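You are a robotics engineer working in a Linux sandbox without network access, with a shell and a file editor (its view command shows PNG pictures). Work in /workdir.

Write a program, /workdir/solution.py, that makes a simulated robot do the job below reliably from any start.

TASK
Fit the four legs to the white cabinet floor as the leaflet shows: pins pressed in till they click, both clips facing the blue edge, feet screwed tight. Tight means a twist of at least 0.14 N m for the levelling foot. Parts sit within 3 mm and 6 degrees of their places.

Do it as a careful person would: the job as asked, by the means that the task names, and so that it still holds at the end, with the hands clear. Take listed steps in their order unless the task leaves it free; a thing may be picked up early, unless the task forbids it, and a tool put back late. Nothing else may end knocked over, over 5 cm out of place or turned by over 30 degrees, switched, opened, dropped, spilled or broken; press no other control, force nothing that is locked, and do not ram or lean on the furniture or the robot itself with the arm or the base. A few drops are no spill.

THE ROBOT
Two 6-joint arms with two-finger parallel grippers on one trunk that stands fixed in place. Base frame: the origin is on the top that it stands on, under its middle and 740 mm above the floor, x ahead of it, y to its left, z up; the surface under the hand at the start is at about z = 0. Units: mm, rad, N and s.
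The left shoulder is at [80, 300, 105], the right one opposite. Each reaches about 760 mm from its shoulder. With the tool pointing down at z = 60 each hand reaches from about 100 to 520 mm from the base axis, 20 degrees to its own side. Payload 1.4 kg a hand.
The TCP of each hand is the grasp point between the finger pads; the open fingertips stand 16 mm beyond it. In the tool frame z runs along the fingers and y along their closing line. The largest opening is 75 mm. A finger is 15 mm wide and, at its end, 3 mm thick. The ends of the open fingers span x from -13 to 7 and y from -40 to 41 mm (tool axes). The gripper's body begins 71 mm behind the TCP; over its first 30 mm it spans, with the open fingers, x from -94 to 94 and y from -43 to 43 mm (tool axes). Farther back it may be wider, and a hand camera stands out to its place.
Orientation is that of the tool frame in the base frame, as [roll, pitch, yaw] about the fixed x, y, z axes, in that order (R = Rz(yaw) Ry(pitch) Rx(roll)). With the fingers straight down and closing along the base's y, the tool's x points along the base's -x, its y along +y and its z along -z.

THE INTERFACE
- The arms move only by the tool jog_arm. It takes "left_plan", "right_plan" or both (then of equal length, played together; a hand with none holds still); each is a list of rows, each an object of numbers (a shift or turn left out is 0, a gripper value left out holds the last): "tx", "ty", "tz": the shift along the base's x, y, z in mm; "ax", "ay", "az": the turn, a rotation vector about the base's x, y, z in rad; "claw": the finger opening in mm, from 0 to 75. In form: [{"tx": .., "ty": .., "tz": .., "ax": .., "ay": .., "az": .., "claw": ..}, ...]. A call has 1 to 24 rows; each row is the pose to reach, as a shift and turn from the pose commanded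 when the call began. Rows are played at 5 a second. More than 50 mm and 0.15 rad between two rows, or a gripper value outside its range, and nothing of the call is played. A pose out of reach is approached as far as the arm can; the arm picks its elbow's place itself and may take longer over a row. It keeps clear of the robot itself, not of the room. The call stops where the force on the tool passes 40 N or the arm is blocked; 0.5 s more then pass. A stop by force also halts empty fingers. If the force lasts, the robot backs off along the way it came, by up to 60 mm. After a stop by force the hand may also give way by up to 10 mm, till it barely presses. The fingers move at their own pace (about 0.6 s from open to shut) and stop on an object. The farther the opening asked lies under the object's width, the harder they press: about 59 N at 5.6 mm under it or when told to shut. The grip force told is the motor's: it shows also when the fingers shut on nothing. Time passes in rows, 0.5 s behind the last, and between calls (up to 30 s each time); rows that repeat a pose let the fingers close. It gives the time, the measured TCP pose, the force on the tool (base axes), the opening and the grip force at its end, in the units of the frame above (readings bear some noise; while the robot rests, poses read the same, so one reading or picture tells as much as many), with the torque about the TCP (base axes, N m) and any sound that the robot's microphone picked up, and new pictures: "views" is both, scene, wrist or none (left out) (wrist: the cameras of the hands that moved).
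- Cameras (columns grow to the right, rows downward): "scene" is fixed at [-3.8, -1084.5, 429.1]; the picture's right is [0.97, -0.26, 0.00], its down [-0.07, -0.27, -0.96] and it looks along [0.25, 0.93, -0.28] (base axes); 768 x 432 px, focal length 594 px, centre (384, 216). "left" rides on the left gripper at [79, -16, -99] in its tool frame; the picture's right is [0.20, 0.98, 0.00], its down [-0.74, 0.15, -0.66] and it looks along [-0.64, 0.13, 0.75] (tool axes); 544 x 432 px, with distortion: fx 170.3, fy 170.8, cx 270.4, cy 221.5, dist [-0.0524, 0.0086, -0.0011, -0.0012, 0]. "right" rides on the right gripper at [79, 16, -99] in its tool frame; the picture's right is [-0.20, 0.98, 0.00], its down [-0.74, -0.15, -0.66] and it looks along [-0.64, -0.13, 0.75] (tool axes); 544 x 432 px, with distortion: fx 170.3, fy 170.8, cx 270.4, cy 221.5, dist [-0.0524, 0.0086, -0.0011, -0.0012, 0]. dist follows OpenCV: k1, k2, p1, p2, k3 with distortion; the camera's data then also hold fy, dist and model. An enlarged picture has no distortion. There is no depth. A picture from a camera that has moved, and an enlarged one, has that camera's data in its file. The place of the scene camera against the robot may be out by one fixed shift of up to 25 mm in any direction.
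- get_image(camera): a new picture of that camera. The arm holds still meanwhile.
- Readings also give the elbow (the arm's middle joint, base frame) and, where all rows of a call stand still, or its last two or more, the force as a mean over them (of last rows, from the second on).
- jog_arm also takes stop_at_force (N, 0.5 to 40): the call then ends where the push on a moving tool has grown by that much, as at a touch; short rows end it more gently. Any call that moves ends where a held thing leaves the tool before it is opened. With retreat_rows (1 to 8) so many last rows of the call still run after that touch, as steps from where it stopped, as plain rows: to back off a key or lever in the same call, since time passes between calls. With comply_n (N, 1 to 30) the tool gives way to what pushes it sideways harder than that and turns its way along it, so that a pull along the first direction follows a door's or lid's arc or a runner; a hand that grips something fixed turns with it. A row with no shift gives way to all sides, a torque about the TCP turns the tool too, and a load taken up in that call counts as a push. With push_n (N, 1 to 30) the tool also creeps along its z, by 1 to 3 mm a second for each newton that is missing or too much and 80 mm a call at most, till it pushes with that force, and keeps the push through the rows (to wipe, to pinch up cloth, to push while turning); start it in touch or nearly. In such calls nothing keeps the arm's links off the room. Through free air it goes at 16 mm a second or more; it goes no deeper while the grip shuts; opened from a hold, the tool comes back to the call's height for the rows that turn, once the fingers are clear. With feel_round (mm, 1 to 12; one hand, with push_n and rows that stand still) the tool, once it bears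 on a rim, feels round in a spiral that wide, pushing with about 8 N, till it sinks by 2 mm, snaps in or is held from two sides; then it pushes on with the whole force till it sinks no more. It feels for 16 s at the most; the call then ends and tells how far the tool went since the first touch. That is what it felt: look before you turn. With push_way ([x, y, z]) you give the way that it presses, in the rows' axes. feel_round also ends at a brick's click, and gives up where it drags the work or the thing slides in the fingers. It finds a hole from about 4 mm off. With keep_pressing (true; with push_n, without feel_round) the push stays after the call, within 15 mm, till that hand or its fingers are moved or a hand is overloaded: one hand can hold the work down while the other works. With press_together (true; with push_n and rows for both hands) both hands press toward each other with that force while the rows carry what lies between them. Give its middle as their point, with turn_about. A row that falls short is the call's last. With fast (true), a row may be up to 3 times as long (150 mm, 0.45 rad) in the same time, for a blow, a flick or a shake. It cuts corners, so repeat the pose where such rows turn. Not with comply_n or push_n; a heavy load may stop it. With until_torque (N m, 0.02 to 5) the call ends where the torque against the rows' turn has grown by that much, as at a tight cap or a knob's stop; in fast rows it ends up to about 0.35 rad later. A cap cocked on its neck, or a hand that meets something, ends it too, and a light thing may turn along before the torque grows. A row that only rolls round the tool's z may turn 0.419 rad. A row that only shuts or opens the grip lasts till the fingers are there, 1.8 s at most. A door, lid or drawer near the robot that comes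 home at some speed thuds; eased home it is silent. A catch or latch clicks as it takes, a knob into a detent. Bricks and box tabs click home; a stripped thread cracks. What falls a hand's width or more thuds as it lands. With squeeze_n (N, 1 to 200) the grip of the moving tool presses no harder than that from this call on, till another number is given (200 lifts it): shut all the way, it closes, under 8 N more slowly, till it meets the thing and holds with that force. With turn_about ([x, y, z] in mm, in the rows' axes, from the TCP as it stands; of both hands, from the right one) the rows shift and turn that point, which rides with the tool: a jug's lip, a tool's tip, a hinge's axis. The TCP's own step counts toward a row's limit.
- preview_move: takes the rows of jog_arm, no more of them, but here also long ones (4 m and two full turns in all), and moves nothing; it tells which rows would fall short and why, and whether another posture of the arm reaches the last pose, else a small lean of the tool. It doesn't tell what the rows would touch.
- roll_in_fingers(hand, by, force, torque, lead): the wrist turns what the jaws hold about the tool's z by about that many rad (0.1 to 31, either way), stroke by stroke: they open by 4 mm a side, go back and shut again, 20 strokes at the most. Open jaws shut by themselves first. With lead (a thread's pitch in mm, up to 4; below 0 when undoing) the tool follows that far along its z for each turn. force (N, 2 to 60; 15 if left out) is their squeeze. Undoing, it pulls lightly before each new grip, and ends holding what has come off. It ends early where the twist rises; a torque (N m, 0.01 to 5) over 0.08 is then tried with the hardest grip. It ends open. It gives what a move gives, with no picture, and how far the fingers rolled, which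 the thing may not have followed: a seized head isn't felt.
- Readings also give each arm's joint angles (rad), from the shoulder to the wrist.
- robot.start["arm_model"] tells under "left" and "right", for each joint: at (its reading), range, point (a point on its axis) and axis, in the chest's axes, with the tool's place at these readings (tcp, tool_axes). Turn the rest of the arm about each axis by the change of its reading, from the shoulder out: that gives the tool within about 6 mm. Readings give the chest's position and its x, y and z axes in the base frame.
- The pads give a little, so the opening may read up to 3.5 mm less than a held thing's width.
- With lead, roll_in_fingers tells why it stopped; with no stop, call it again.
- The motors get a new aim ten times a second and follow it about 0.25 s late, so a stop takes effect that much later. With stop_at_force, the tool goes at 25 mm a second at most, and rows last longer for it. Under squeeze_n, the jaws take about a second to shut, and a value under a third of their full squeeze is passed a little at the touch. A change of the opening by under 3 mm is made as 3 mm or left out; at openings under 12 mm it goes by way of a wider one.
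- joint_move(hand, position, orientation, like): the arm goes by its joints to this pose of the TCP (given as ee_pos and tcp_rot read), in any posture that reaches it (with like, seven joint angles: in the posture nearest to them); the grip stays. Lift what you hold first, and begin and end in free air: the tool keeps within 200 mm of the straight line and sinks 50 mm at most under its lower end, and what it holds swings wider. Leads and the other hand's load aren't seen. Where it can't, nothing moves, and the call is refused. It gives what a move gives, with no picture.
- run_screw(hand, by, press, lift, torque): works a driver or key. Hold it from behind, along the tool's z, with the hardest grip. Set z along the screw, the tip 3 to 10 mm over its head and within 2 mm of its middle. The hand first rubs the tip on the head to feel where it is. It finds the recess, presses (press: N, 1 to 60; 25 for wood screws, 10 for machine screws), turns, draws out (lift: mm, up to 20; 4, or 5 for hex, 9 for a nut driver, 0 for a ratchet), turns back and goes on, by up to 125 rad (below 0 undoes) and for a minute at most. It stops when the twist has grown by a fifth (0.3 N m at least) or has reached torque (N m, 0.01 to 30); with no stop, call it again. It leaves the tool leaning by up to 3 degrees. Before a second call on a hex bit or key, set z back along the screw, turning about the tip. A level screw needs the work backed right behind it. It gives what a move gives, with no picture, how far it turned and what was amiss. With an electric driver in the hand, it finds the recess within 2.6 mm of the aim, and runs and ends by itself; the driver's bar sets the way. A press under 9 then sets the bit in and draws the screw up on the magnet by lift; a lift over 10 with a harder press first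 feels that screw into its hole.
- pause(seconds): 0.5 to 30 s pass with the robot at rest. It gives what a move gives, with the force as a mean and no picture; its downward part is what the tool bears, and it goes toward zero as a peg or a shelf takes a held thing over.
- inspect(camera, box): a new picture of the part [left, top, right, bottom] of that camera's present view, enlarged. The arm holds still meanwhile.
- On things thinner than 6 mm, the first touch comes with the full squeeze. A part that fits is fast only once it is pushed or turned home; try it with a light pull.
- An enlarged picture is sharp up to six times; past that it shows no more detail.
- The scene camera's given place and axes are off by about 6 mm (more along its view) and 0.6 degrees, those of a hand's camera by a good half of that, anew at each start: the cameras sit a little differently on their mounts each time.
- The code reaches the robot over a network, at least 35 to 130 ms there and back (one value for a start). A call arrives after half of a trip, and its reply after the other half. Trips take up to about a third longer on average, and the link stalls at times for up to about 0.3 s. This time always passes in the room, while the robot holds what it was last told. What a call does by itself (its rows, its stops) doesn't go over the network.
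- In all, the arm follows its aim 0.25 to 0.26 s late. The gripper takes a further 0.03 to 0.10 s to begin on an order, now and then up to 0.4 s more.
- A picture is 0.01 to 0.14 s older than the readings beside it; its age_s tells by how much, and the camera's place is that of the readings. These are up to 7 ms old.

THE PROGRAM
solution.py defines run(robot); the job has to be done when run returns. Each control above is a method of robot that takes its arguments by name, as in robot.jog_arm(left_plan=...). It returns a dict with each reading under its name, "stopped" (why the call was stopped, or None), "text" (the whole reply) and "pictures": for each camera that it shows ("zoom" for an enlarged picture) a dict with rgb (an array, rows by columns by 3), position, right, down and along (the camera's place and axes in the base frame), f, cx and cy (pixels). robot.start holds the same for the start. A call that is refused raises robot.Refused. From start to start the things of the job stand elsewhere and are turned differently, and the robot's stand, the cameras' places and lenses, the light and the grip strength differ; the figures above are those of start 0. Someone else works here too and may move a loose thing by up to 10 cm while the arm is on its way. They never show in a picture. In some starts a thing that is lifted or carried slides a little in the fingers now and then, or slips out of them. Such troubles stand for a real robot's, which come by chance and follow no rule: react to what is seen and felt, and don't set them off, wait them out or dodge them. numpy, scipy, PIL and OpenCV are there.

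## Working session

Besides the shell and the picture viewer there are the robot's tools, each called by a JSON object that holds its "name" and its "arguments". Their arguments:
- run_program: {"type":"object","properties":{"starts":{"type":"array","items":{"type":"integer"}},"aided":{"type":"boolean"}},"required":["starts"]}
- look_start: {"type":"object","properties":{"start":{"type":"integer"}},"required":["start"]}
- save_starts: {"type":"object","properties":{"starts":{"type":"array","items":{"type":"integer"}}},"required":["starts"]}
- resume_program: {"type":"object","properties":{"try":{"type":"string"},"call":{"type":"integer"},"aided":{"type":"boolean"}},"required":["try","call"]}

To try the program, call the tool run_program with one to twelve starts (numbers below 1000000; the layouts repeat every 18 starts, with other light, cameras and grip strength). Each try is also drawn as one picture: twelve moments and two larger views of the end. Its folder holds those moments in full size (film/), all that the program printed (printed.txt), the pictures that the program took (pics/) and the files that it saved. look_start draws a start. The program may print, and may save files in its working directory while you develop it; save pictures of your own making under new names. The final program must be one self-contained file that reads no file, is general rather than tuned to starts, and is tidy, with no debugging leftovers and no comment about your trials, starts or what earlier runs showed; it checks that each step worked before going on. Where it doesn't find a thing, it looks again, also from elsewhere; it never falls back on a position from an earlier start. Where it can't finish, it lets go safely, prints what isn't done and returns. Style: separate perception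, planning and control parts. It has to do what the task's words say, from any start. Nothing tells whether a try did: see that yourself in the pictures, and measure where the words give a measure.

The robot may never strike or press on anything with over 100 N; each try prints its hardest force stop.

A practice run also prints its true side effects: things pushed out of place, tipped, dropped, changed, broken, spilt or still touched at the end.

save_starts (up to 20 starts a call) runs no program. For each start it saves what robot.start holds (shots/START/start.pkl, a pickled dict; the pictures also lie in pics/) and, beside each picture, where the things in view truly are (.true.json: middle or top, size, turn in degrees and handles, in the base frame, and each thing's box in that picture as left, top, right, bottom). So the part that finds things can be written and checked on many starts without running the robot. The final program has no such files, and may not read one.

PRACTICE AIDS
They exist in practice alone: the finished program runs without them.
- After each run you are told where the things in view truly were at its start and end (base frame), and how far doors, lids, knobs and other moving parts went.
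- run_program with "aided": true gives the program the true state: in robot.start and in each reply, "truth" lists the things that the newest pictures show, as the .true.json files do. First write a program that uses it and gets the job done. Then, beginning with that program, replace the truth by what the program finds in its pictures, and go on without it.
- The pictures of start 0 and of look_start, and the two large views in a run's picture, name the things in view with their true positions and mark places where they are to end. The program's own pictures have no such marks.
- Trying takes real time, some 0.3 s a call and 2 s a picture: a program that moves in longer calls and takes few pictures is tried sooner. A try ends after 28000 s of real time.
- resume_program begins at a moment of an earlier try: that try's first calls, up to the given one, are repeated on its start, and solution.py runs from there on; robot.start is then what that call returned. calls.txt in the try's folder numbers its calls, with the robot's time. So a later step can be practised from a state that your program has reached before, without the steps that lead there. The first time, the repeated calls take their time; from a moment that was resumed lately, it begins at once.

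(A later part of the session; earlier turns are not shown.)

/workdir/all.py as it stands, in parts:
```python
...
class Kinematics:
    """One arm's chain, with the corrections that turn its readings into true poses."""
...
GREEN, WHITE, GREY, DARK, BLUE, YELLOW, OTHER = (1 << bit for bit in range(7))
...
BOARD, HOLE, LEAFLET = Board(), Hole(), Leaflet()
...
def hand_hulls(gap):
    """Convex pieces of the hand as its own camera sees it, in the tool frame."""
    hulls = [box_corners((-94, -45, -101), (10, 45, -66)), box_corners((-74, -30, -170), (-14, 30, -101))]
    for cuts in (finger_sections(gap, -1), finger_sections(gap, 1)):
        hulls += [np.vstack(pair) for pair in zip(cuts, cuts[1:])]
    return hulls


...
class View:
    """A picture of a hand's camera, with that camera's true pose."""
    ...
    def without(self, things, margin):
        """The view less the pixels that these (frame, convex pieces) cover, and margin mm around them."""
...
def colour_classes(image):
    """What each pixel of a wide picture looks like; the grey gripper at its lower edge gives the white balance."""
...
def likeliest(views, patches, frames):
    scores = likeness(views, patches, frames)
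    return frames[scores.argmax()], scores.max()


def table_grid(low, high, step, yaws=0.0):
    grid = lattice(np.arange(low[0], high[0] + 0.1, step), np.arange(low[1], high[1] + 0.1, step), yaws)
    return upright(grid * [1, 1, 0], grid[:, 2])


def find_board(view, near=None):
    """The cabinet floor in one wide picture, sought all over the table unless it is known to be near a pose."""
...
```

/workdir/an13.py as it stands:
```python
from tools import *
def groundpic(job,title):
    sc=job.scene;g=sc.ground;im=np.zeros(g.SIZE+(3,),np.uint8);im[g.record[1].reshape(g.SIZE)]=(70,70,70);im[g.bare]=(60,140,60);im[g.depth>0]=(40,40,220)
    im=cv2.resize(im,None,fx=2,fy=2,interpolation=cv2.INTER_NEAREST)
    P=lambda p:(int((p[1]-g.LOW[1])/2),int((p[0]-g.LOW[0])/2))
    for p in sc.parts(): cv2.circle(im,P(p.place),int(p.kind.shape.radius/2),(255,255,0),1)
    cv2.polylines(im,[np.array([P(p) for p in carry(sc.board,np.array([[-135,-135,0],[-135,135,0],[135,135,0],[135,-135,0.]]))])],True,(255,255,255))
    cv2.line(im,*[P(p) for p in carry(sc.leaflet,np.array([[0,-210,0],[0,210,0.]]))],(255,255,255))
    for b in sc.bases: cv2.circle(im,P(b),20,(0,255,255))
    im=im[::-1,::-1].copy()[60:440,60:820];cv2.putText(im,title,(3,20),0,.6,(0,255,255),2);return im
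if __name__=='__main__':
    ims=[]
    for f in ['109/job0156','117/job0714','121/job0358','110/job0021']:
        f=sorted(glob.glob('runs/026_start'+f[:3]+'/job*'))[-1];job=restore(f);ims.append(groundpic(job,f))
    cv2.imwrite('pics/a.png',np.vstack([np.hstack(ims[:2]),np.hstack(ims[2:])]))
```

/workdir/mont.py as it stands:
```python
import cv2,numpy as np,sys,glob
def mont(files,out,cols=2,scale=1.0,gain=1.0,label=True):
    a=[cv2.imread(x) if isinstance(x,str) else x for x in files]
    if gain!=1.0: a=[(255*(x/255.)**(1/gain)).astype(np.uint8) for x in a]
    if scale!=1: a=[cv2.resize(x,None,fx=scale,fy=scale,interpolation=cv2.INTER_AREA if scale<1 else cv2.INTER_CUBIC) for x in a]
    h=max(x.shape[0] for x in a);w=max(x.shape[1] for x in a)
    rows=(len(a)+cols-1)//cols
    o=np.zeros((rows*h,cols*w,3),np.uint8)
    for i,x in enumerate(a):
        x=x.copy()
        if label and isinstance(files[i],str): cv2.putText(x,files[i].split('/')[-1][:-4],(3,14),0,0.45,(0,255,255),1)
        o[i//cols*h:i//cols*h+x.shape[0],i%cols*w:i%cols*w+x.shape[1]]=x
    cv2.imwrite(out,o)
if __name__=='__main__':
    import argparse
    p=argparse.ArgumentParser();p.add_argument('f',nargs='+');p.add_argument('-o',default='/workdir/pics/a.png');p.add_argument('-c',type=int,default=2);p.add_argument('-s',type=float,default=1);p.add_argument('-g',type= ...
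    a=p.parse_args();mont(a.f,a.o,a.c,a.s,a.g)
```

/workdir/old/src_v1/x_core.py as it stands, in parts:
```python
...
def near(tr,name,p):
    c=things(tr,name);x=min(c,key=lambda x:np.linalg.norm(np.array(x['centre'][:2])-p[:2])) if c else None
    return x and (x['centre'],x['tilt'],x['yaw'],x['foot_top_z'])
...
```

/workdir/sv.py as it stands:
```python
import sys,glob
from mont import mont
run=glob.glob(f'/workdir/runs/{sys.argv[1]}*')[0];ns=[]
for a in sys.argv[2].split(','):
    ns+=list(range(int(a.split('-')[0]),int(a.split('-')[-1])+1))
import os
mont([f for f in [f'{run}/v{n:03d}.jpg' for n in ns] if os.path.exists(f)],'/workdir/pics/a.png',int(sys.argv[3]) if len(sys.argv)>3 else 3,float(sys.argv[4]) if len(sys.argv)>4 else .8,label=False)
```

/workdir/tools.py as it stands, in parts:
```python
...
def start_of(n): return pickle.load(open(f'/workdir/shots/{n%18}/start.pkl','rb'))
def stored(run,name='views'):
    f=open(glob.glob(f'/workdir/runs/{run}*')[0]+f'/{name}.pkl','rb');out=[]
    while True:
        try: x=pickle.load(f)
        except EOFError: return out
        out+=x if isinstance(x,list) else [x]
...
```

{"name": "run_program", "arguments": {"starts": [198,199,200,201,203,205,207,209,210,211,212,214], "aided": true}}

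```text
start 198: the program ran to its end; ended at 1628 s after 884 calls; force stops 0; side effects: none; picture: runs/028_start198/film.png
truly, at the start (base frame, mm): cabinet floor middle [307.0, 57.0, 9.0], turned -90.0 degrees; leg socket middle [178.0, 241.0, 18.0], turned -75.0 degrees; leg tube middle [371.0, 272.0, 40.0], turned -110.0 degrees; toe kick clip middle [258.0, -152.0, 7.0], turned -82.0 degrees; leg socket middle [214.0, 330.0, 18.0], turned -75.0 degrees; leg tube middle [362.0, 368.0, 40.0], turned -80.0 degrees; toe kick clip middle [253.0, -272.0, 7.0], turned -98.0 degrees; leg socket middle [287.0, 235.0, 18.0], turned -92.0 degrees; leg tube middle [430.0, 234.0, 40.0], turned -117.0 degrees; leg socket middle [292.0, 356.0, 18.0], turned -94.0 degrees; leg tube middle [423.0, 324.0, 40.0], turned -96.0 degrees; locking pin middle [195.0, -116.0, 27.0], turned -90.0 degrees; levelling foot middle [346.0, -141.0, 19.0], turned -110.0 degrees; locking pin middle [195.0, -162.0, 27.0], turned -90.0 degrees; levelling foot middle [346.0, -265.0, 19.0], turned -90.0 degrees; locking pin middle [195.0, -208.0, 27.0], turned -90.0 degrees
truly, at the end (base frame, mm): cabinet floor middle [307.0, 57.0, 9.0], turned -91.0 degrees; leg socket middle [178.0, 241.0, 18.0], turned -75.0 degrees; leg tube middle [224.0, 143.0, 63.0], turned 100.0 degrees; toe kick clip middle [219.0, 142.0, 49.0], turned -86.0 degrees; leg socket middle [224.0, 143.0, 25.0], turned 124.0 degrees; leg tube middle [314.0, 314.0, 16.0], turned 83.0 degrees; toe kick clip middle [253.0, -272.0, 7.0], turned -98.0 degrees; leg socket middle [392.0, -29.0, 25.0], turned -103.0 degrees; leg tube middle [392.0, -29.0, 63.0], turned 79.0 degrees; leg socket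 middle [293.0, 359.0, 18.0], turned -97.0 degrees; leg tube middle [423.0, 324.0, 40.0], turned -96.0 degrees; levelling foot middle [346.0, -142.0, 19.0], turned -110.0 degrees; locking pin middle [195.0, -162.0, 27.0], turned -90.0 degrees; levelling foot middle [346.0, -265.0, 19.0], turned -90.0 degrees; levelling foot middle [224.0, 143.0, 107.0], turned 28.0 degrees; locking pin middle [327.0, -159.0, 8.0], turned 6.0 degrees
All four legs are fitted.

start 199: the program ran to its end; ended at 1404 s after 863 calls; force stops 0; side effects: none; picture: runs/028_start199/film.png
truly, at the start (base frame, mm): cabinet floor middle [262.0, 300.0, 9.0], turned -90.0 degrees; leg socket middle [55.0, 469.0, 18.0], turned -101.0 degrees; leg tube middle [303.0, 545.0, 40.0], turned -83.0 degrees; toe kick clip middle [212.0, 120.0, 7.0], turned -99.0 degrees; leg socket middle [135.0, 561.0, 18.0], turned -78.0 degrees; leg tube middle [321.0, 601.0, 40.0], turned -92.0 degrees; toe kick clip middle [217.0, 34.0, 7.0], turned -102.0 degrees; leg socket middle [226.0, 510.0, 18.0], turned -78.0 degrees; leg tube middle [315.0, 491.0, 40.0], turned -89.0 degrees; leg socket middle [233.0, 602.0, 18.0], turned -112.0 degrees; leg tube middle [445.0, 613.0, 40.0], turned -97.0 degrees; locking pin middle [145.0, 134.0, 27.0], turned -90.0 degrees; levelling foot middle [303.0, 120.0, 19.0], turned -92.0 degrees; locking pin middle [145.0, 88.0, 27.0], turned -90.0 degrees; levelling foot middle [301.0, -2.0, 19.0], turned -62.0 degrees; locking pin middle [145.0, 42.0, 27.0], turned -90.0 degrees
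truly, at the end (base frame, mm): cabinet floor middle [261.0, 300.0, 9.0], turned -90.0 degrees; leg socket middle [55.0, 469.0, 18.0], turned -101.0 degrees; leg tube middle [296.0, 548.0, 40.0], turned -83.0 degrees; toe kick clip middle [171.0, 385.0, 49.0], turned -87.0 degrees; leg socket middle [177.0, 385.0, 25.0], turned -88.0 degrees; leg tube middle [176.0, 385.0, 63.0], turned 75.0 degrees; toe kick clip middle [221.0, 257.0, 25.0], turned -108.0 degrees; leg socket middle [347.0, 215.0, 25.0], turned -13.0 degrees; leg tube middle [312.0, 493.0, 40.0], turned -89.0 degrees; leg socket middle [233.0, 602.0, 18.0], turned -112.0 degrees; leg tube middle [346.0, 215.0, 63.0], turned 131.0 degrees; levelling foot middle [303.0, 120.0, 19.0], turned -92.0 degrees; locking pin middle [145.0, 88.0, 27.0], turned -90.0 degrees; levelling foot middle [301.0, -2.0, 19.0], turned -62.0 degrees; locking pin middle [145.0, 42.0, 27.0], turned -90.0 degrees; levelling foot middle [346.0, 215.0, 107.0], turned 13.0 degrees
All four legs are fitted.

start 200: the program ran to its end; ended at 20 s after 12 calls; force stops 0; side effects: none; picture: runs/028_start200/film.png
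truly, at the start (base frame, mm): cabinet floor middle [292.0, 420.0, 9.0], turned -89.0 degrees; leg socket middle [59.0, 483.0, 18.0], turned -79.0 degrees; leg tube middle [315.0, 611.0, 40.0], turned -96.0 degrees; toe kick clip middle [204.0, 227.0, 7.0], turned -90.0 degrees; leg socket middle [43.0, 568.0, 18.0], turned -101.0 degrees; leg tube middle [447.0, 671.0, 40.0], turned -61.0 degrees; toe kick clip middle [218.0, 160.0, 7.0], turned -70.0 degrees; leg tube middle [388.0, 597.0, 40.0], turned -93.0 degrees; leg socket middle [177.0, 704.0, 18.0], turned -91.0 degrees; leg tube middle [352.0, 735.0, 40.0], turned -99.0 degrees; locking pin middle [145.0, 234.0, 27.0], turned -90.0 degrees; levelling foot middle [302.0, 239.0, 19.0], turned -86.0 degrees; locking pin middle [145.0, 188.0, 27.0], turned -90.0 degrees; levelling foot middle [296.0, 158.0, 19.0], turned -107.0 degrees; locking pin middle [145.0, 142.0, 27.0], turned -90.0 degrees; levelling foot middle [386.0, 221.0, 19.0], turned -102.0 degrees
truly, at the end (base frame, mm): cabinet floor middle [292.0, 420.0, 9.0], turned -89.0 degrees; leg socket middle [59.0, 483.0, 18.0], turned -79.0 degrees; leg tube middle [315.0, 611.0, 40.0], turned -96.0 degrees; toe kick clip middle [204.0, 227.0, 7.0], turned -90.0 degrees; leg socket middle [43.0, 568.0, 18.0], turned -101.0 degrees; leg tube middle [447.0, 671.0, 40.0], turned -61.0 degrees; toe kick clip middle [218.0, 160.0, 7.0], turned -70.0 degrees; leg socket middle [246.0, 626.0, 18.0], turned -94.0 degrees; leg tube middle [388.0, 597.0, 40.0], turned -93.0 degrees; leg socket middle [177.0, 704.0, 18.0], turned -91.0 degrees; leg tube middle [352.0, 735.0, 40.0], turned -99.0 degrees; locking pin middle [145.0, 234.0, 27.0], turned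 -90.0 degrees; levelling foot middle [302.0, 239.0, 19.0], turned -86.0 degrees; locking pin middle [145.0, 188.0, 27.0], turned -90.0 degrees; levelling foot middle [296.0, 158.0, 19.0], turned -107.0 degrees; locking pin middle [145.0, 142.0, 27.0], turned -90.0 degrees
Stopped: the cabinet floor was not found
Not done: fit the socket of leg 4, fit the socket of leg 2, fit the pin of leg 4, fit the pin of leg 2, fit the tube of leg 4, fit the tube of leg 2, fit the clip of leg 2, fit the foot of leg 4, fit the foot of leg 2

start 201: the program ran to its end; ended at 1036 s after 594 calls; force stops 0; side effects: leg tube0 is still touched; picture: runs/028_start201/film.png
truly, at the start (base frame, mm): cabinet floor middle [315.0, 376.0, 9.0], turned -90.0 degrees; leg socket middle [120.0, 520.0, 18.0], turned -104.0 degrees; leg tube middle [373.0, 572.0, 40.0], turned -69.0 degrees; toe kick clip middle [285.0, 158.0, 7.0], turned -72.0 degrees; leg socket middle [218.0, 617.0, 18.0], turned -82.0 degrees; leg tube middle [376.0, 638.0, 40.0], turned -113.0 degrees; toe kick clip middle [268.0, 28.0, 7.0], turned -69.0 degrees; leg socket middle [293.0, 563.0, 18.0], turned -91.0 degrees; leg tube middle [430.0, 564.0, 40.0], turned -68.0 degrees; leg socket middle [302.0, 656.0, 18.0], turned -70.0 degrees; leg tube middle [497.0, 670.0, 40.0], turned -120.0 degrees; locking pin middle [195.0, 184.0, 27.0], turned -90.0 degrees; levelling foot middle [359.0, 185.0, 19.0], turned -90.0 degrees; locking pin middle [195.0, 138.0, 27.0], turned -90.0 degrees; levelling foot middle [343.0, 28.0, 19.0], turned -99.0 degrees; locking pin middle [195.0, 92.0, 27.0], turned -90.0 degrees
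truly, at the end (base frame, mm): cabinet floor middle [316.0, 376.0, 9.0], turned -90.0 degrees; leg socket middle [231.0, 460.0, 25.0], turned -105.0 degrees; leg tube middle [373.0, 575.0, 64.0], turned -69.0 degrees; toe kick clip middle [285.0, 158.0, 7.0], turned -72.0 degrees; leg socket middle [282.0, 618.0, 19.0], turned -81.0 degrees; leg tube middle [401.0, 291.0, 63.0], turned 147.0 degrees; toe kick clip middle [268.0, 28.0, 7.0], turned -69.0 degrees; leg socket middle [402.0, 291.0, 25.0], turned 119.0 degrees; leg tube middle [373.0, 538.0, 16.0], turned -77.0 degrees; leg socket middle [306.0, 661.0, 18.0], turned -63.0 degrees; leg tube middle [481.0, 598.0, 16.0], turned -57.0 degrees; levelling foot middle [359.0, 185.0, 19.0], turned -90.0 degrees; locking pin middle [195.0, 138.0, 27.0], turned -90.0 degrees; levelling foot middle [343.0, 28.0, 19.0], turned -99.0 degrees; locking pin middle [195.0, 92.0, 27.0], turned -90.0 degrees; levelling foot middle [436.0, 144.0, 19.0], turned -81.0 degrees
Stopped: there is no free way
Stopped: there is no free way
Not done: fit the tube of leg 2, fit the clip of leg 2, fit the foot of leg 3, fit the foot of leg 2

start 203: the program ran to its end; ended at 20 s after 12 calls; force stops 0; side effects: none; picture: runs/028_start203/film.png
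truly, at the start (base frame, mm): cabinet floor middle [273.0, 64.0, 9.0], turned -87.0 degrees; leg socket middle [181.0, 268.0, 18.0], turned -93.0 degrees; leg tube middle [383.0, 278.0, 40.0], turned -82.0 degrees; toe kick clip middle [272.0, -148.0, 7.0], turned -84.0 degrees; leg socket middle [208.0, 358.0, 18.0], turned -61.0 degrees; leg tube middle [379.0, 338.0, 40.0], turned -98.0 degrees; toe kick clip middle [318.0, -274.0, 7.0], turned -107.0 degrees; leg socket middle [301.0, 266.0, 18.0], turned -104.0 degrees; leg tube middle [444.0, 282.0, 40.0], turned -101.0 degrees; leg socket middle [298.0, 348.0, 18.0], turned -97.0 degrees; leg tube middle [435.0, 371.0, 40.0], turned -78.0 degrees; locking pin middle [195.0, -116.0, 27.0], turned -90.0 degrees; levelling foot middle [359.0, -126.0, 19.0], turned -89.0 degrees; locking pin middle [195.0, -162.0, 27.0], turned -90.0 degrees; levelling foot middle [348.0, -198.0, 19.0], turned -92.0 degrees; locking pin middle [195.0, -208.0, 27.0], turned -90.0 degrees
truly, at the end (base frame, mm): cabinet floor middle [273.0, 64.0, 9.0], turned -87.0 degrees; leg socket middle [181.0, 268.0, 18.0], turned -93.0 degrees; leg tube middle [383.0, 278.0, 40.0], turned -82.0 degrees; toe kick clip middle [272.0, -148.0, 7.0], turned -84.0 degrees; leg socket middle [208.0, 358.0, 18.0], turned -61.0 degrees; leg tube middle [379.0, 338.0, 40.0], turned -98.0 degrees; toe kick clip middle [318.0, -274.0, 7.0], turned -107.0 degrees; leg socket middle [301.0, 266.0, 18.0], turned -104.0 degrees; leg tube middle [444.0, 282.0, 40.0], turned -101.0 degrees; leg socket middle [298.0, 348.0, 18.0], turned -97.0 degrees; leg tube middle [435.0, 371.0, 40.0], turned -78.0 degrees; locking pin middle [195.0, -116.0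, 27.0], turned -90.0 degrees; levelling foot middle [359.0, -126.0, 19.0], turned -89.0 degrees; locking pin middle [195.0, -162.0, 27.0], turned -90.0 degrees; levelling foot middle [348.0, -198.0, 19.0], turned -92.0 degrees; locking pin middle [195.0, -208.0, 27.0], turned -90.0 degrees
Stopped: the cabinet floor was not found
Not done: fit the socket of leg 4, fit the socket of leg 1, fit the pin of leg 4, fit the pin of leg 1, fit the tube of leg 4, fit the tube of leg 1, fit the clip of leg 1, fit the foot of leg 4, fit the foot of leg 1

start 205: the program ran to its end; ended at 1020 s after 653 calls; force stops 0; side effects: none; picture: runs/028_start205/film.png
truly, at the start (base frame, mm): cabinet floor middle [316.0, 260.0, 9.0], turned -90.0 degrees; leg socket middle [143.0, 445.0, 18.0], turned -72.0 degrees; leg tube middle [380.0, 450.0, 40.0], turned -105.0 degrees; toe kick clip middle [257.0, 38.0, 7.0], turned -88.0 degrees; leg socket middle [221.0, 500.0, 18.0], turned -95.0 degrees; toe kick clip middle [256.0, -56.0, 7.0], turned -88.0 degrees; leg socket middle [292.0, 470.0, 18.0], turned -86.0 degrees; leg tube middle [436.0, 445.0, 40.0], turned -92.0 degrees; leg socket middle [291.0, 560.0, 18.0], turned -92.0 degrees; leg tube middle [544.0, 467.0, 40.0], turned -53.0 degrees; locking pin middle [195.0, 84.0, 27.0], turned -90.0 degrees; levelling foot middle [345.0, 77.0, 19.0], turned -92.0 degrees; locking pin middle [195.0, 38.0, 27.0], turned -90.0 degrees; levelling foot middle [348.0, -18.0, 19.0], turned -101.0 degrees; locking pin middle [195.0, -8.0, 27.0], turned -90.0 degrees; levelling foot middle [422.0, 78.0, 19.0], turned -90.0 degrees
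truly, at the end (base frame, mm): cabinet floor middle [316.0, 260.0, 9.0], turned -90.0 degrees; leg socket middle [269.0, 321.0, 37.0], turned -129.0 degrees; leg tube middle [230.0, 175.0, 63.0], turned 56.0 degrees; toe kick clip middle [225.0, 175.0, 49.0], turned -88.0 degrees; leg tube middle [372.0, 539.0, 40.0], turned -77.0 degrees; toe kick clip middle [249.0, 103.0, 7.0], turned -84.0 degrees; leg socket middle [402.0, 345.0, 25.0], turned -148.0 degrees; leg tube middle [402.0, 345.0, 63.0], turned -65.0 degrees; leg socket middle [231.0, 175.0, 25.0], turned 92.0 degrees; leg tube middle [544.0, 467.0, 40.0], turned -53.0 degrees; levelling foot middle [345.0, 77.0, 19.0], turned -91.0 degrees; locking pin middle [321.0, 85.0, 8.0], turned 169.0 degrees; levelling foot middle [230.0, 175.0, 107.0], turned 57.0 degrees; levelling foot middle [402.0, 345.0, 107.0], turned 7.0 degrees; locking pin middle [195.0, -54.0, 27.0], turned -90.0 degrees; levelling foot middle [422.0, -14.0, 19.0], turned -91.0 degrees
All four legs are fitted.

start 207: the program ran to its end; ended at 396 s after 249 calls; force stops 0; side effects: leg pin1 is still touched; picture: runs/028_start207/film.png
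truly, at the start (base frame, mm): cabinet floor middle [316.0, 162.0, 9.0], turned -98.0 degrees; leg socket middle [150.0, 371.0, 18.0], turned -83.0 degrees; leg tube middle [372.0, 372.0, 40.0], turned -100.0 degrees; toe kick clip middle [265.0, -35.0, 7.0], turned -93.0 degrees; leg socket middle [156.0, 459.0, 18.0], turned -74.0 degrees; leg tube middle [366.0, 463.0, 40.0], turned -83.0 degrees; toe kick clip middle [260.0, -143.0, 7.0], turned -103.0 degrees; leg socket middle [290.0, 367.0, 18.0], turned -82.0 degrees; leg tube middle [452.0, 368.0, 40.0], turned -125.0 degrees; leg socket middle [247.0, 438.0, 18.0], turned -88.0 degrees; leg tube middle [445.0, 468.0, 40.0], turned -74.0 degrees; locking pin middle [195.0, -16.0, 27.0], turned -90.0 degrees; levelling foot middle [343.0, -44.0, 19.0], turned -97.0 degrees; locking pin middle [195.0, -62.0, 27.0], turned -90.0 degrees; levelling foot middle [346.0, -124.0, 19.0], turned -75.0 degrees; locking pin middle [195.0, -108.0, 27.0], turned -90.0 degrees
truly, at the end (base frame, mm): cabinet floor middle [320.0, 169.0, 9.0], turned -97.0 degrees; leg socket middle [150.0, 371.0, 18.0], turned -83.0 degrees; leg tube middle [372.0, 372.0, 40.0], turned -100.0 degrees; toe kick clip middle [252.0, -59.0, 7.0], turned -28.0 degrees; leg socket middle [247.0, 264.0, 25.0], turned -66.0 degrees; leg tube middle [366.0, 463.0, 40.0], turned -83.0 degrees; toe kick clip middle [260.0, -143.0, 7.0], turned -103.0 degrees; leg socket middle [415.0, 244.0, 25.0], turned -51.0 degrees; leg tube middle [452.0, 368.0, 40.0], turned -125.0 degrees; leg socket middle [247.0, 438.0, 18.0], turned -88.0 degrees; leg tube middle [445.0, 468.0, 40.0], turned -74.0 degrees; locking pin middle [195.0, -16.0, 27.0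], turned -90.0 degrees; levelling foot middle [343.0, -44.0, 19.0], turned -97.0 degrees; locking pin middle [314.0, 50.0, 130.0], turned -58.0 degrees; levelling foot middle [346.0, -124.0, 19.0], turned -75.0 degrees; locking pin middle [416.0, 245.0, 32.0], turned 103.0 degrees
Stopped: the left hand met something (left hand out of reach, approached as far as the arm can)
Stopped: the left hand met something (left hand out of reach, approached as far as the arm can)
Not done: fit the pin of leg 4, fit the pin of leg 2, fit the tube of leg 4, fit the tube of leg 2, fit the clip of leg 2, fit the foot of leg 4, fit the foot of leg 2

start 209: the program ran to its end; ended at 1633 s after 1040 calls; force stops 0; side effects: none; picture: runs/028_start209/film.png
truly, at the start (base frame, mm): cabinet floor middle [316.0, 367.0, 9.0], turned -84.0 degrees; leg socket middle [99.0, 484.0, 18.0], turned -115.0 degrees; leg tube middle [357.0, 570.0, 40.0], turned -90.0 degrees; toe kick clip middle [295.0, 167.0, 7.0], turned -99.0 degrees; leg socket middle [178.0, 665.0, 18.0], turned -110.0 degrees; leg tube middle [370.0, 662.0, 40.0], turned -79.0 degrees; toe kick clip middle [264.0, 32.0, 7.0], turned -82.0 degrees; leg socket middle [262.0, 576.0, 18.0], turned -96.0 degrees; leg tube middle [471.0, 564.0, 40.0], turned -115.0 degrees; leg socket middle [303.0, 656.0, 18.0], turned -89.0 degrees; leg tube middle [549.0, 579.0, 40.0], turned -89.0 degrees; locking pin middle [195.0, 184.0, 27.0], turned -90.0 degrees; levelling foot middle [365.0, 173.0, 19.0], turned -95.0 degrees; locking pin middle [195.0, 138.0, 27.0], turned -90.0 degrees; levelling foot middle [341.0, 77.0, 19.0], turned -107.0 degrees; locking pin middle [195.0, 92.0, 27.0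], turned -90.0 degrees
truly, at the end (base frame, mm): cabinet floor middle [317.0, 367.0, 9.0], turned -84.0 degrees; leg socket middle [99.0, 484.0, 18.0], turned -115.0 degrees; leg tube middle [225.0, 442.0, 63.0], turned 79.0 degrees; toe kick clip middle [319.0, 249.0, 25.0], turned -97.0 degrees; leg socket middle [225.0, 442.0, 25.0], turned -86.0 degrees; leg tube middle [393.0, 459.0, 63.0], turned -62.0 degrees; toe kick clip middle [219.0, 441.0, 49.0], turned -81.0 degrees; leg socket middle [393.0, 460.0, 25.0], turned 31.0 degrees; leg tube middle [453.0, 483.0, 30.0], turned -123.0 degrees; leg socket middle [392.0, 537.0, 24.0], turned -167.0 degrees; leg tube middle [549.0, 579.0, 40.0], turned -89.0 degrees; levelling foot middle [225.0, 442.0, 107.0], turned 85.0 degrees; locking pin middle [195.0, 138.0, 27.0], turned -90.0 degrees; levelling foot middle [341.0, 77.0, 19.0], turned -107.0 degrees; levelling foot middle [393.0, 459.0, 107.0], turned -15.0 degrees; locking pin middle [195.0, 46.0, 27.0], turned -90.0 degrees
All four legs are fitted.

start 210: the program ran to its end; ended at 1572 s after 896 calls; force stops 0; side effects: none; picture: runs/028_start210/film.png
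truly, at the start (base frame, mm): cabinet floor middle [286.0, 256.0, 9.0], turned -91.0 degrees; leg socket middle [170.0, 450.0, 18.0], turned -90.0 degrees; leg tube middle [352.0, 497.0, 40.0], turned -91.0 degrees; leg socket middle [99.0, 451.0, 18.0], turned -96.0 degrees; leg tube middle [492.0, 447.0, 40.0], turned -100.0 degrees; leg socket middle [251.0, 449.0, 18.0], turned -107.0 degrees; leg tube middle [433.0, 429.0, 40.0], turned -108.0 degrees; leg socket middle [261.0, 541.0, 18.0], turned -98.0 degrees; leg tube middle [567.0, 469.0, 40.0], turned -71.0 degrees; levelling foot middle [359.0, 66.0, 19.0], turned -76.0 degrees; locking pin middle [195.0, 38.0, 27.0], turned -90.0 degrees; levelling foot middle [344.0, -26.0, 19.0], turned -89.0 degrees; locking pin middle [195.0, -8.0, 27.0], turned -90.0 degrees; levelling foot middle [445.0, 65.0, 19.0], turned -91.0 degrees; locking pin middle [195.0, -54.0, 27.0], turned -90.0 degrees; levelling foot middle [435.0, -61.0, 19.0], turned -91.0 degrees
truly, at the end (base frame, mm): cabinet floor middle [286.0, 256.0, 9.0], turned -91.0 degrees; leg socket middle [176.0, 461.0, 18.0], turned -90.0 degrees; leg tube middle [352.0, 497.0, 40.0], turned -91.0 degrees; toe kick clip middle [193.0, 172.0, 49.0], turned 93.0 degrees; leg socket middle [200.0, 173.0, 25.0], turned 167.0 degrees; leg tube middle [373.0, 339.0, 63.0], turned 98.0 degrees; toe kick clip middle [267.0, -61.0, 7.0], turned -97.0 degrees; leg socket middle [374.0, 339.0, 25.0], turned -82.0 degrees; leg tube middle [458.0, 239.0, 15.0], turned -142.0 degrees; leg socket middle [157.0, 544.0, 18.0], turned -97.0 degrees; leg tube middle [199.0, 173.0, 63.0], turned -113.0 degrees; levelling foot middle [361.0, 63.0, 19.0], turned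 -79.0 degrees; locking pin middle [362.0, 182.0, 26.0], turned -140.0 degrees; levelling foot middle [199.0, 173.0, 107.0], turned -110.0 degrees; levelling foot middle [373.0, 339.0, 107.0], turned 31.0 degrees; locking pin middle [195.0, -54.0, 27.0], turned -90.0 degrees
All four legs are fitted.

start 211: the program ran to its end; ended at 516 s after 232 calls; force stops 0; side effects: none; picture: runs/028_start211/film.png
truly, at the start (base frame, mm): cabinet floor middle [288.0, 58.0, 9.0], turned -94.0 degrees; leg socket middle [216.0, 262.0, 18.0], turned -91.0 degrees; leg tube middle [354.0, 266.0, 40.0], turned -88.0 degrees; toe kick clip middle [277.0, -143.0, 7.0], turned -72.0 degrees; leg socket middle [206.0, 353.0, 18.0], turned -81.0 degrees; leg tube middle [367.0, 330.0, 40.0], turned -92.0 degrees; toe kick clip middle [257.0, -241.0, 7.0], turned -96.0 degrees; leg socket middle [289.0, 250.0, 18.0], turned -94.0 degrees; leg tube middle [443.0, 240.0, 40.0], turned -107.0 degrees; leg socket middle [282.0, 356.0, 18.0], turned -83.0 degrees; leg tube middle [440.0, 301.0, 40.0], turned -60.0 degrees; locking pin middle [195.0, -116.0, 27.0], turned -90.0 degrees; levelling foot middle [359.0, -155.0, 19.0], turned -92.0 degrees; levelling foot middle [344.0, -244.0, 19.0], turned -74.0 degrees; levelling foot middle [444.0, -157.0, 19.0], turned -95.0 degrees; locking pin middle [195.0, -254.0, 27.0], turned -90.0 degrees
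truly, at the end (base frame, mm): cabinet floor middle [288.0, 58.0, 9.0], turned -94.0 degrees; leg socket middle [246.0, 217.0, 19.0], turned -138.0 degrees; leg tube middle [354.0, 266.0, 40.0], turned -88.0 degrees; toe kick clip middle [277.0, -143.0, 7.0], turned -72.0 degrees; leg socket middle [206.0, 353.0, 18.0], turned -81.0 degrees; leg tube middle [367.0, 330.0, 40.0], turned -92.0 degrees; toe kick clip middle [257.0, -241.0, 7.0], turned -96.0 degrees; leg socket middle [368.0, -33.0, 25.0], turned -30.0 degrees; leg socket middle [282.0, 356.0, 18.0], turned -83.0 degrees; locking pin middle [195.0, -116.0, 27.0], turned -90.0 degrees; levelling foot middle [359.0, -155.0, 19.0], turned -92.0 degrees; locking pin middle [195.0, -162.0, 27.0], turned -90.0 degrees; levelling foot middle [344.0, -244.0, 19.0], turned -74.0 degrees; locking pin middle [195.0, -208.0, 27.0], turned -90.0 degrees; levelling foot middle [444.0, -157.0, 19.0], turned -95.0 degrees; locking pin middle [195.0, -254.0, 27.0], turned -90.0 degrees
Stopped: there is no free way
Stopped: there is no free way
Not done: fit the socket of leg 2, fit the pin of leg 3, fit the pin of leg 2, fit the tube of leg 3, fit the tube of leg 2, fit the clip of leg 2, fit the foot of leg 3, fit the foot of leg 2

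start 212: the program ran to its end; ended at 636 s after 391 calls; force stops 1, the hardest at 40 N; side effects: leg pin1 is still touched; picture: runs/028_start212/film.png
truly, at the start (base frame, mm): cabinet floor middle [287.0, 259.0, 9.0], turned -96.0 degrees; leg socket middle [171.0, 465.0, 18.0], turned -102.0 degrees; leg tube middle [358.0, 462.0, 40.0], turned -66.0 degrees; toe kick clip middle [279.0, 41.0, 7.0], turned -84.0 degrees; leg socket middle [86.0, 463.0, 18.0], turned -74.0 degrees; leg tube middle [380.0, 561.0, 40.0], turned -86.0 degrees; toe kick clip middle [257.0, -53.0, 7.0], turned -96.0 degrees; leg socket middle [269.0, 469.0, 18.0], turned -102.0 degrees; leg tube middle [433.0, 453.0, 40.0], turned -106.0 degrees; leg socket middle [232.0, 564.0, 18.0], turned -71.0 degrees; leg tube middle [521.0, 524.0, 40.0], turned -123.0 degrees; locking pin middle [195.0, 84.0, 27.0], turned -90.0 degrees; levelling foot middle [357.0, 47.0, 19.0], turned -78.0 degrees; locking pin middle [195.0, 38.0, 27.0], turned -90.0 degrees; levelling foot middle [341.0, -59.0, 19.0], turned -90.0 degrees; locking pin middle [195.0, -8.0, 27.0], turned -90.0 degrees
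truly, at the end (base frame, mm): cabinet floor middle [287.0, 258.0, 9.0], turned -96.0 degrees; leg socket middle [213.0, 352.0, 25.0], turned 100.0 degrees; leg tube middle [362.0, 457.0, 40.0], turned -66.0 degrees; toe kick clip middle [279.0, 41.0, 7.0], turned -82.0 degrees; leg socket middle [86.0, 463.0, 18.0], turned -74.0 degrees; leg tube middle [380.0, 561.0, 40.0], turned -86.0 degrees; toe kick clip middle [257.0, -53.0, 7.0], turned -96.0 degrees; leg socket middle [269.0, 469.0, 18.0], turned -102.0 degrees; leg tube middle [433.0, 453.0, 40.0], turned -106.0 degrees; leg socket middle [381.0, 333.0, 25.0], turned 70.0 degrees; leg tube middle [521.0, 524.0, 40.0], turned -123.0 degrees; locking pin middle [195.0, 84.0, 27.0], turned -90.0 degrees; levelling foot middle [357.0, 47.0, 19.0], turned -78.0 degrees; locking pin middle [216.0, 46.0, 28.0], turned -81.0 degrees; levelling foot middle [341.0, -59.0, 19.0], turned -90.0 degrees; locking pin middle [381.0, 334.0, 32.0], turned -76.0 degrees
Stopped: the left hand met something (it fell short)
Stopped: the left hand met something (it fell short)
Not done: fit the pin of leg 4, fit the pin of leg 2, fit the tube of leg 4, fit the tube of leg 2, fit the clip of leg 2, fit the foot of leg 4, fit the foot of leg 2

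start 214: the program ran to its end; ended at 61 s after 39 calls; force stops 0; side effects: none; picture: runs/028_start214/film.png
truly, at the start (base frame, mm): cabinet floor middle [305.0, 68.0, 9.0], turned -84.0 degrees; leg socket middle [199.0, 274.0, 18.0], turned -91.0 degrees; leg tube middle [361.0, 292.0, 40.0], turned -92.0 degrees; toe kick clip middle [256.0, -144.0, 7.0], turned -87.0 degrees; leg socket middle [199.0, 365.0, 18.0], turned -97.0 degrees; leg tube middle [501.0, 221.0, 40.0], turned -88.0 degrees; toe kick clip middle [276.0, -248.0, 7.0], turned -83.0 degrees; leg socket middle [287.0, 266.0, 18.0], turned -94.0 degrees; leg tube middle [443.0, 280.0, 40.0], turned -91.0 degrees; leg socket middle [295.0, 342.0, 18.0], turned -108.0 degrees; leg tube middle [528.0, 327.0, 40.0], turned -99.0 degrees; locking pin middle [195.0, -116.0, 27.0], turned -90.0 degrees; levelling foot middle [346.0, -155.0, 19.0], turned -89.0 degrees; locking pin middle [195.0, -162.0, 27.0], turned -90.0 degrees; levelling foot middle [348.0, -273.0, 19.0], turned -96.0 degrees; locking pin middle [195.0, -208.0, 27.0], turned -90.0 degrees
truly, at the end (base frame, mm): cabinet floor middle [305.0, 68.0, 9.0], turned -84.0 degrees; leg socket middle [199.0, 274.0, 18.0], turned -91.0 degrees; leg tube middle [361.0, 292.0, 40.0], turned -92.0 degrees; toe kick clip middle [256.0, -144.0, 7.0], turned -87.0 degrees; leg socket middle [199.0, 365.0, 18.0], turned -97.0 degrees; leg tube middle [501.0, 221.0, 40.0], turned -88.0 degrees; toe kick clip middle [276.0, -248.0, 7.0], turned -83.0 degrees; leg socket middle [287.0, 266.0, 18.0], turned -94.0 degrees; leg tube middle [443.0, 280.0, 40.0], turned -91.0 degrees; leg socket middle [295.0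, 342.0, 18.0], turned -108.0 degrees; leg tube middle [528.0, 327.0, 40.0], turned -99.0 degrees; locking pin middle [195.0, -116.0, 27.0], turned -90.0 degrees; levelling foot middle [346.0, -155.0, 19.0], turned -89.0 degrees; locking pin middle [195.0, -162.0, 27.0], turned -90.0 degrees; levelling foot middle [348.0, -273.0, 19.0], turned -96.0 degrees; locking pin middle [195.0, -208.0, 27.0], turned -90.0 degrees
Stopped: the cabinet floor was not seen well
Not done: fit the socket of leg 4, fit the socket of leg 2, fit the pin of leg 4, fit the pin of leg 2, fit the tube of leg 4, fit the tube of leg 2, fit the clip of leg 2, fit the foot of leg 4, fit the foot of leg 2
```

```bash
cd /workdir && cat runs/028_start200/out.txt | cut -c1-170 | head -30; python sv.py 028_start200 0-3 2 0.9
```

```text
/workdir/runs/028_start200 Tue Dec 29 15:47:08 2026 6610
survey  [c0 t0 r0]
 ~10 [204.8 423.1 200.4]y41 miss [-0.7  1.   0.4  0.6  0.   0.7] push 0.0 F [ 0.9 -1.   0.9] Tz 0.07 gap 74.9   
 ~11 [ 204.1 -422.7  200. ]y-41 miss [-1.4 -0.6  0.  -0.3  0.2 -0.6] push 0.0 F [ 1.4 -0.6  1.2] Tz -0.02 gap 74.9   
 calibrate left [ 0.8  1.6  0.  -0.8] [c2 t6 r6]
  ~1 [ 207.6 -422.   199.5]y-40 miss [ 2.1  0.1 -0.5  0.3 -0.2  0.4] push 0.0 F [-0.9  0.3 -0.9] Tz -0.01 gap 74.9   
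  ~1 [195.4 433.6 199.5]y45 miss [ 1.1 -0.7 -0.5 -0.7  0.2 -0.5] push 0.0 F [0.4 0.7 1.3] Tz -0.04 gap 74.9   
  v000 wide [195.4 433.6 199.5]y45
  ~7 [ 59.7 488.1 199. ]y90 miss [-0.3 -1.9 -1.   0.2  0.2  0.2] push 0.0 F [-0.9  0.8  1.4] Tz -0.05 gap 74.9   
  v001 wide [ 59.7 488.1 199. ]y90
  ~13 [250.2 300.1 201. ]y-1 miss [ 0.3  0.1  1.  -0.5  0.2 -0.9] push 0.0 F [-1.  -0.9 -1.4] Tz 0.0 gap 74.9   
  v002 wide [250.2 300.1 201. ]y-1
  ~7 [193.2 167.6 199.4]y-45 miss [-1.1  1.9 -0.6  0.1 -0.4 -0. ] push 0.0 F [ 0.6  0.3 -1.2] Tz -0.03 gap 74.9   
  v003 wide [193.2 167.6 199.4]y-45
  SETBACK the cabinet floor was not found
withdraw  [c11 t16 r24]
 ~13 [205.2 421.3 199.5]y41 miss [-0.3 -0.8 -0.5 -0.1  0.6  0.9] push 0.0 F [ 0.  -1.2 -0.6] Tz 0.06 gap 74.9   
END 12 20.1 28.475277423858643 cpu 1.633425005 MB 129
```

View /workdir/pics/a.png

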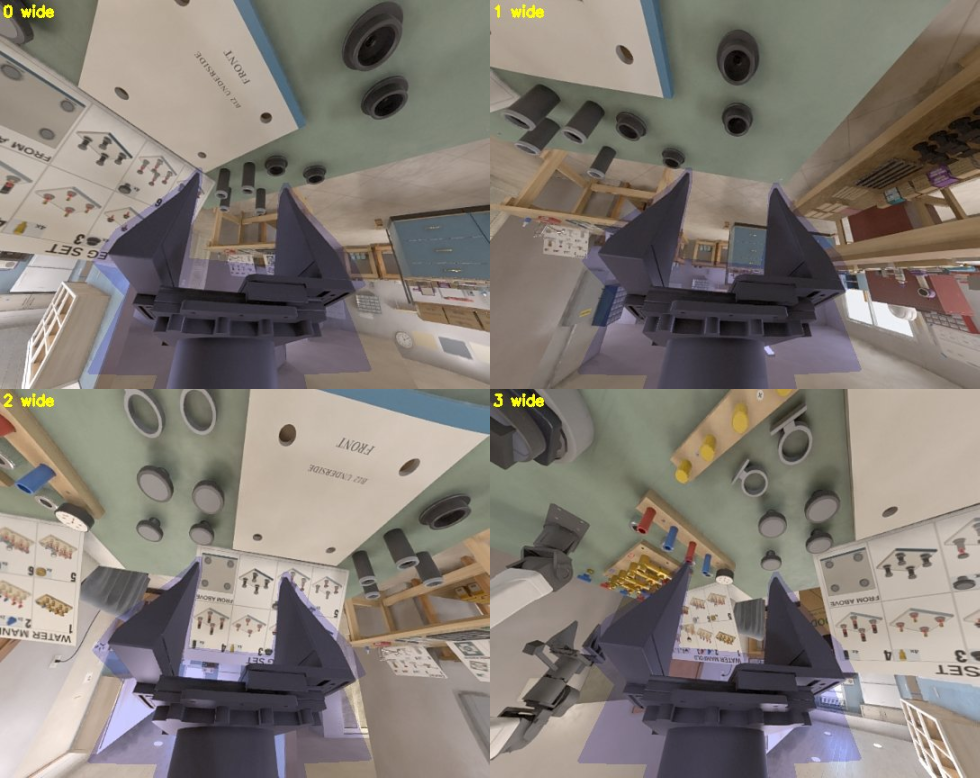

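```bash
cd /workdir && cat t10.py | head -30; cat > t15.py <<'EOF'
from tools import *
PAL=np.zeros((128,3),np.uint8)
for c,col in {GREEN:(60,160,60),WHITE:(255,255,255),GREY:(140,140,140),DARK:(20,20,20),BLUE:(255,100,0),YELLOW:(0,255,255),OTHER:(200,0,200)}.items(): PAL[c]=col
def wide(d,n,kin={}):
    st=start_of(n);k=kin.setdefault((n,d['side']),Kinematics(st,d['side']));p=dict(st['pictures'][d['side']]);p['rgb']=d['image'];v=View(p,k,d['q']);v=v.without([(v.hand,hand_hulls(d['gap']))],.6);v.colours=colour_classes(v.image);return v
if __name__=='__main__':
  ims=[]
  for n in (200,203,214):
    V=[d for d in stored(f'028_start{n}') if d['name']=='wide']
    for i,d in enumerate(V):
        v=wide(d,n);eye=v.camera[:2,3];near,score=likeliest([v],BOARD.patches,table_grid(eye-480,eye+480,24,np.arange(24)*np.pi/12));f=find_board(v)
        print(n,i,d['side'],near[:2,3],round(score,2),f and (f.support,f.count))
        if i in (0,2): ims.append(PAL[v.colours])
  cv2.imwrite('pics/a.png',cv2.resize(np.vstack([np.hstack(ims[0::2]),np.hstack(ims[1::2])]),None,fx=.65,fy=.65,interpolation=cv2.INTER_AREA))
EOF
python t15.py
```

```text
from tools import *
from an13 import groundpic
def views_of(run,job,upto):
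    arms={a.side:a for a in job.arms};out=[]
    for d in stored(run):
        if d['name']=='wide' and d['n']<upto:
            a=arms[d['side']];v=View(dict(a.wide_picture,rgb=d['image']),a.kinematics,d['q']);v=v.without([(v.hand,hand_hulls(d['gap']))],.6);v.colours=colour_classes(v.image);v.n=d['n'];v.truth=d['truth'];out.append(v)
    return out
if __name__=='__main__':
  for run in sorted(glob.glob('runs/026_*')):
    jobs=sorted(glob.glob(run+'/job*'));job=restore(jobs[0]);sc=job.scene
    L=open(run+'/out.txt').read();import re
    upto=int(re.findall(r'v(\d+) wide',L[:L.index('carry_out')])[-1])+1;V=views_of(run[5:],job,upto)
    T={(x['name'],tuple(x['centre'])):x for v in V for x in v.truth}.values();b=[x for x in T if x['name']=='cabinet floor'][0]
    B=upright([*b['centre'][:2],0],np.radians(b['yaw']+90));M=sc.board@inverse(shifted(B,B[:3,0]));s=run[-3:]+' ';t=time.time()
    for k in (TUBE,SOCKET,FOOT,PIN,CLIP):
        tr=[carry(M,np.array([[*x['centre'][:2],0]]))[0]+(np.array([np.cos(np.radians(x['yaw']+90)),np.sin(np.radians(x['yaw']+90)),0])*4.7 if k is CLIP else 0) for x in T if x['name']==NM[k.name]]
        P=sc.proposals(V,k,sc.board[:3,3]);r=[]
        for p in tr:
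            d=length(np.array(P)[:,:2]-p[:2]);r.append(f'{d.argmin()}' + (f'({d.min():.0f})' if d.min()>9 else ''));sc.add(Part(k,upright([*(P[d.argmin()][:2] if d.min()<9 else p[:2]),k.rest])))
        s+=f'{k.name} '+' '.join(sorted(r))+f' /{len(P)} | '
    print(s,f'{time.time()-t:.0f}s',flush=True)
200 0 left [297.99 419.14] 0.51 None
200 1 left [292.44 403.81] 0.68 None
200 2 left [ 454.34 -169.84] 0.5 None
200 3 left [ 465.13 -151.5 ] 0.51 None
203 0 left [-350.04 -135.15] 0.0 None
203 1 left [-308.75  620.92] 0.19 None
203 2 left [-338.05 -197.07] 0.0 None
203 3 left [247.92 158.69] 0.52 None
214 0 left [-352.28 -133.83] 0.0 None
214 1 left [-380.3   716.12] 0.24 None
214 2 left [-334.39 -194.52] 0.0 None
214 3 left [297.39  86.7 ] 0.6 (1.0, 260.0)
214 4 left [271.24 183.26] 0.52 None
214 5 left [282.76  79.46] 0.51 (0.9961374, 266.9648)
214 6 left [222.45 -57.67] 0.51 None
214 7 left [316.48  94.09] 0.55 (1.0, 234.0)
214 8 left [285.69 104.46] 0.48 None
214 9 right [ 205.08 -292.04] 0.4 None
214 10 right [ 550.9  -332.51] 0.38 None
214 11 right [ 585.39 -544.87] 0.63 None
214 12 right [ 148.42 -139.16] 0.55 None
214 13 right [316.7 -56.4] 0.59 None
214 14 right [305.3   24.13] 0.63 (0.99264705, 270.0)
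214 15 right [316.15 -53.27] 0.52 None
214 16 right [294.45  65.36] 0.52 (0.99492383, 196.0)
```

View /workdir/pics/a.png

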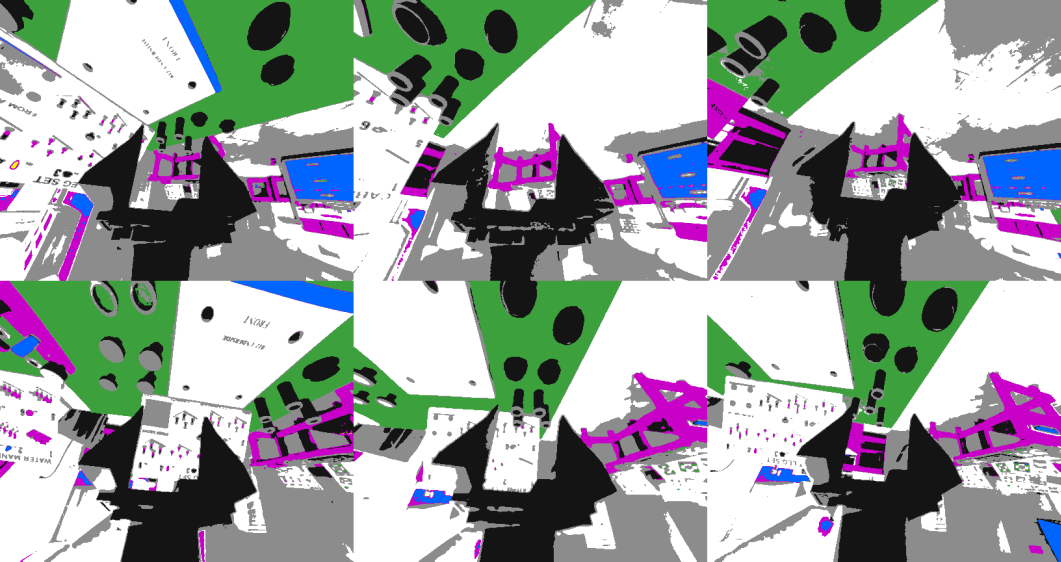

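```bash
cd /workdir && sed -n '/^def likeness/,/^def find_leaflet/p' old/src_v4/30_vision.py; diff <(sed -n '/^class Fit/,/^def spread/p' old/src_v4/30_vision.py) <(sed -n '/^class Fit/,/^def spread/p' src/30_vision.py); diff <(sed -n '/^class Board/,/^class Hole/p' old/src_v4/20_shapes.py) <(sed -n '/^class Board/,/^class Hole/p' src/20_shapes.py); diff <(sed -n '/^class View/,/^class Fit/p' old/src_v4/30_vision.py) <(sed -n '/^class View/,/^class Fit/p' src/30_vision.py) | head -30
```

```text
def likeness(views, patches, frames):
    """How well the colours seen agree with a thing's patches (0 to 1), for each of the frames."""
    if len(frames) > 4000:
        return np.concatenate([likeness(views, patches, half) for half in np.array_split(frames, 2)])
    total = np.ones(len(frames))
    for points, colours in patches:
        agree, seen, points = 0.0, 0.0, carry(frames, points)
        for view in views:
            pixels = view.project(points)
            shows = view.shows(pixels, 1)
            agree = agree + (shows & (view.at(view.colours, pixels) & colours > 0)).mean(-1)
            seen = seen + shows.mean(-1)
        total *= agree / (seen + 0.15)
    return total ** (1 / len(patches))


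def likeliest(views, patches, frames):
    scores = likeness(views, patches, frames)
    return frames[scores.argmax()], scores.max()


def table_grid(low, high, step, yaws=0.0):
    grid = lattice(np.arange(low[0], high[0] + 0.1, step), np.arange(low[1], high[1] + 0.1, step), yaws)
    return upright(grid * [1, 1, 0], grid[:, 2])


def find_board(view, near=None):
    """The cabinet floor in one wide picture, sought all over the table unless it is known to be near a pose."""
    reaches = (12, 8, 5, 3, 2, 2)
    if near is None:
        eye, reaches = view.camera[:2, 3], (25, 17) + reaches
        near, score = likeliest([view], BOARD.patches, table_grid(eye - 480, eye + 480, 24, np.arange(24) * np.pi / 12))
        if score < 0.4:
            return None
        frames = near @ table_grid((-24, -24), (24, 24), 6, np.radians(np.arange(-9, 10, 3)))
        near = likeliest([view], BOARD.patches, frames)[0]
    fit = Fit(BOARD, [view], near, spread(25, 4, 5), reaches=reaches)
    return fit if fit.support > 0.7 and fit.count > 90 and fit.doubt.max() < 2.5 else None


def find_leaflet(views, board):
3a4,5
>     CHANCE, ENOUGH = 0.3, 0.45  # shares of an outline on edges: where there is no such thing, and to count as seen
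> 
23a26,32
> 
>     @property
>     def merit(self):
>         return self.count * (1 - self.CHANCE / max(self.support, 0.01))
> 
>     def convinces(self, count):
>         return self.support >= self.ENOUGH and self.count >= count
92,97c92,93
<     def scores(self, shape, frame, candidates, blur):
<         """How well the shape's outline lies on edges (0 to 1) for poses near the frame; blur is in mm."""
<         points, _, normals, _ = self.outline(shape, frame)
<         if len(points) < 12:
<             return np.zeros(len(candidates))
<         width = max(1.0, blur * self.scale(frame[:3, 3]))
---
>     def edge_field(self, width):
>         """The picture's structure tensor, blurred over so many pixels."""
99c95
<         slopes = np.stack([cv2.Sobel(smooth, -1, 1, 0), cv2.Sobel(smooth, -1, 0, 1)], -1) * width / 8
---
>         slopes = np.stack([cv2.Sobel(smooth, -1, 1, 0), cv2.Sobel(smooth, -1, 0, 1)], -1) * np.float32(width / 8)
101c97,101
<         tensor = np.einsum("...ca,...cb->...ab", slopes, slopes) / 3
---
>         return np.einsum("...ca,...cb->...ab", slopes, slopes) / 3
> 
>     def scores(self, shape, frame, candidates, field):
>         """How much more of the shape's outline lies on edges than would by chance, for poses near the frame."""
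>         points, _, normals, _ = self.outline(shape, frame)
103,106c103,111
<         seen, normals = self.at(tensor, self.project(carry(candidates, points[::every]))), normals[::every]
<         across = np.einsum("...pab,pa,pb->...p", seen, normals, normals)
<         along = np.maximum(seen[..., 0, 0] + seen[..., 1, 1] - across, 0)
<         return np.sqrt(np.clip((np.sqrt(np.abs(across)) - np.sqrt(along)) / 0.15, 0, 1)).mean(-1)
---
> 
>         def score(frames):
```

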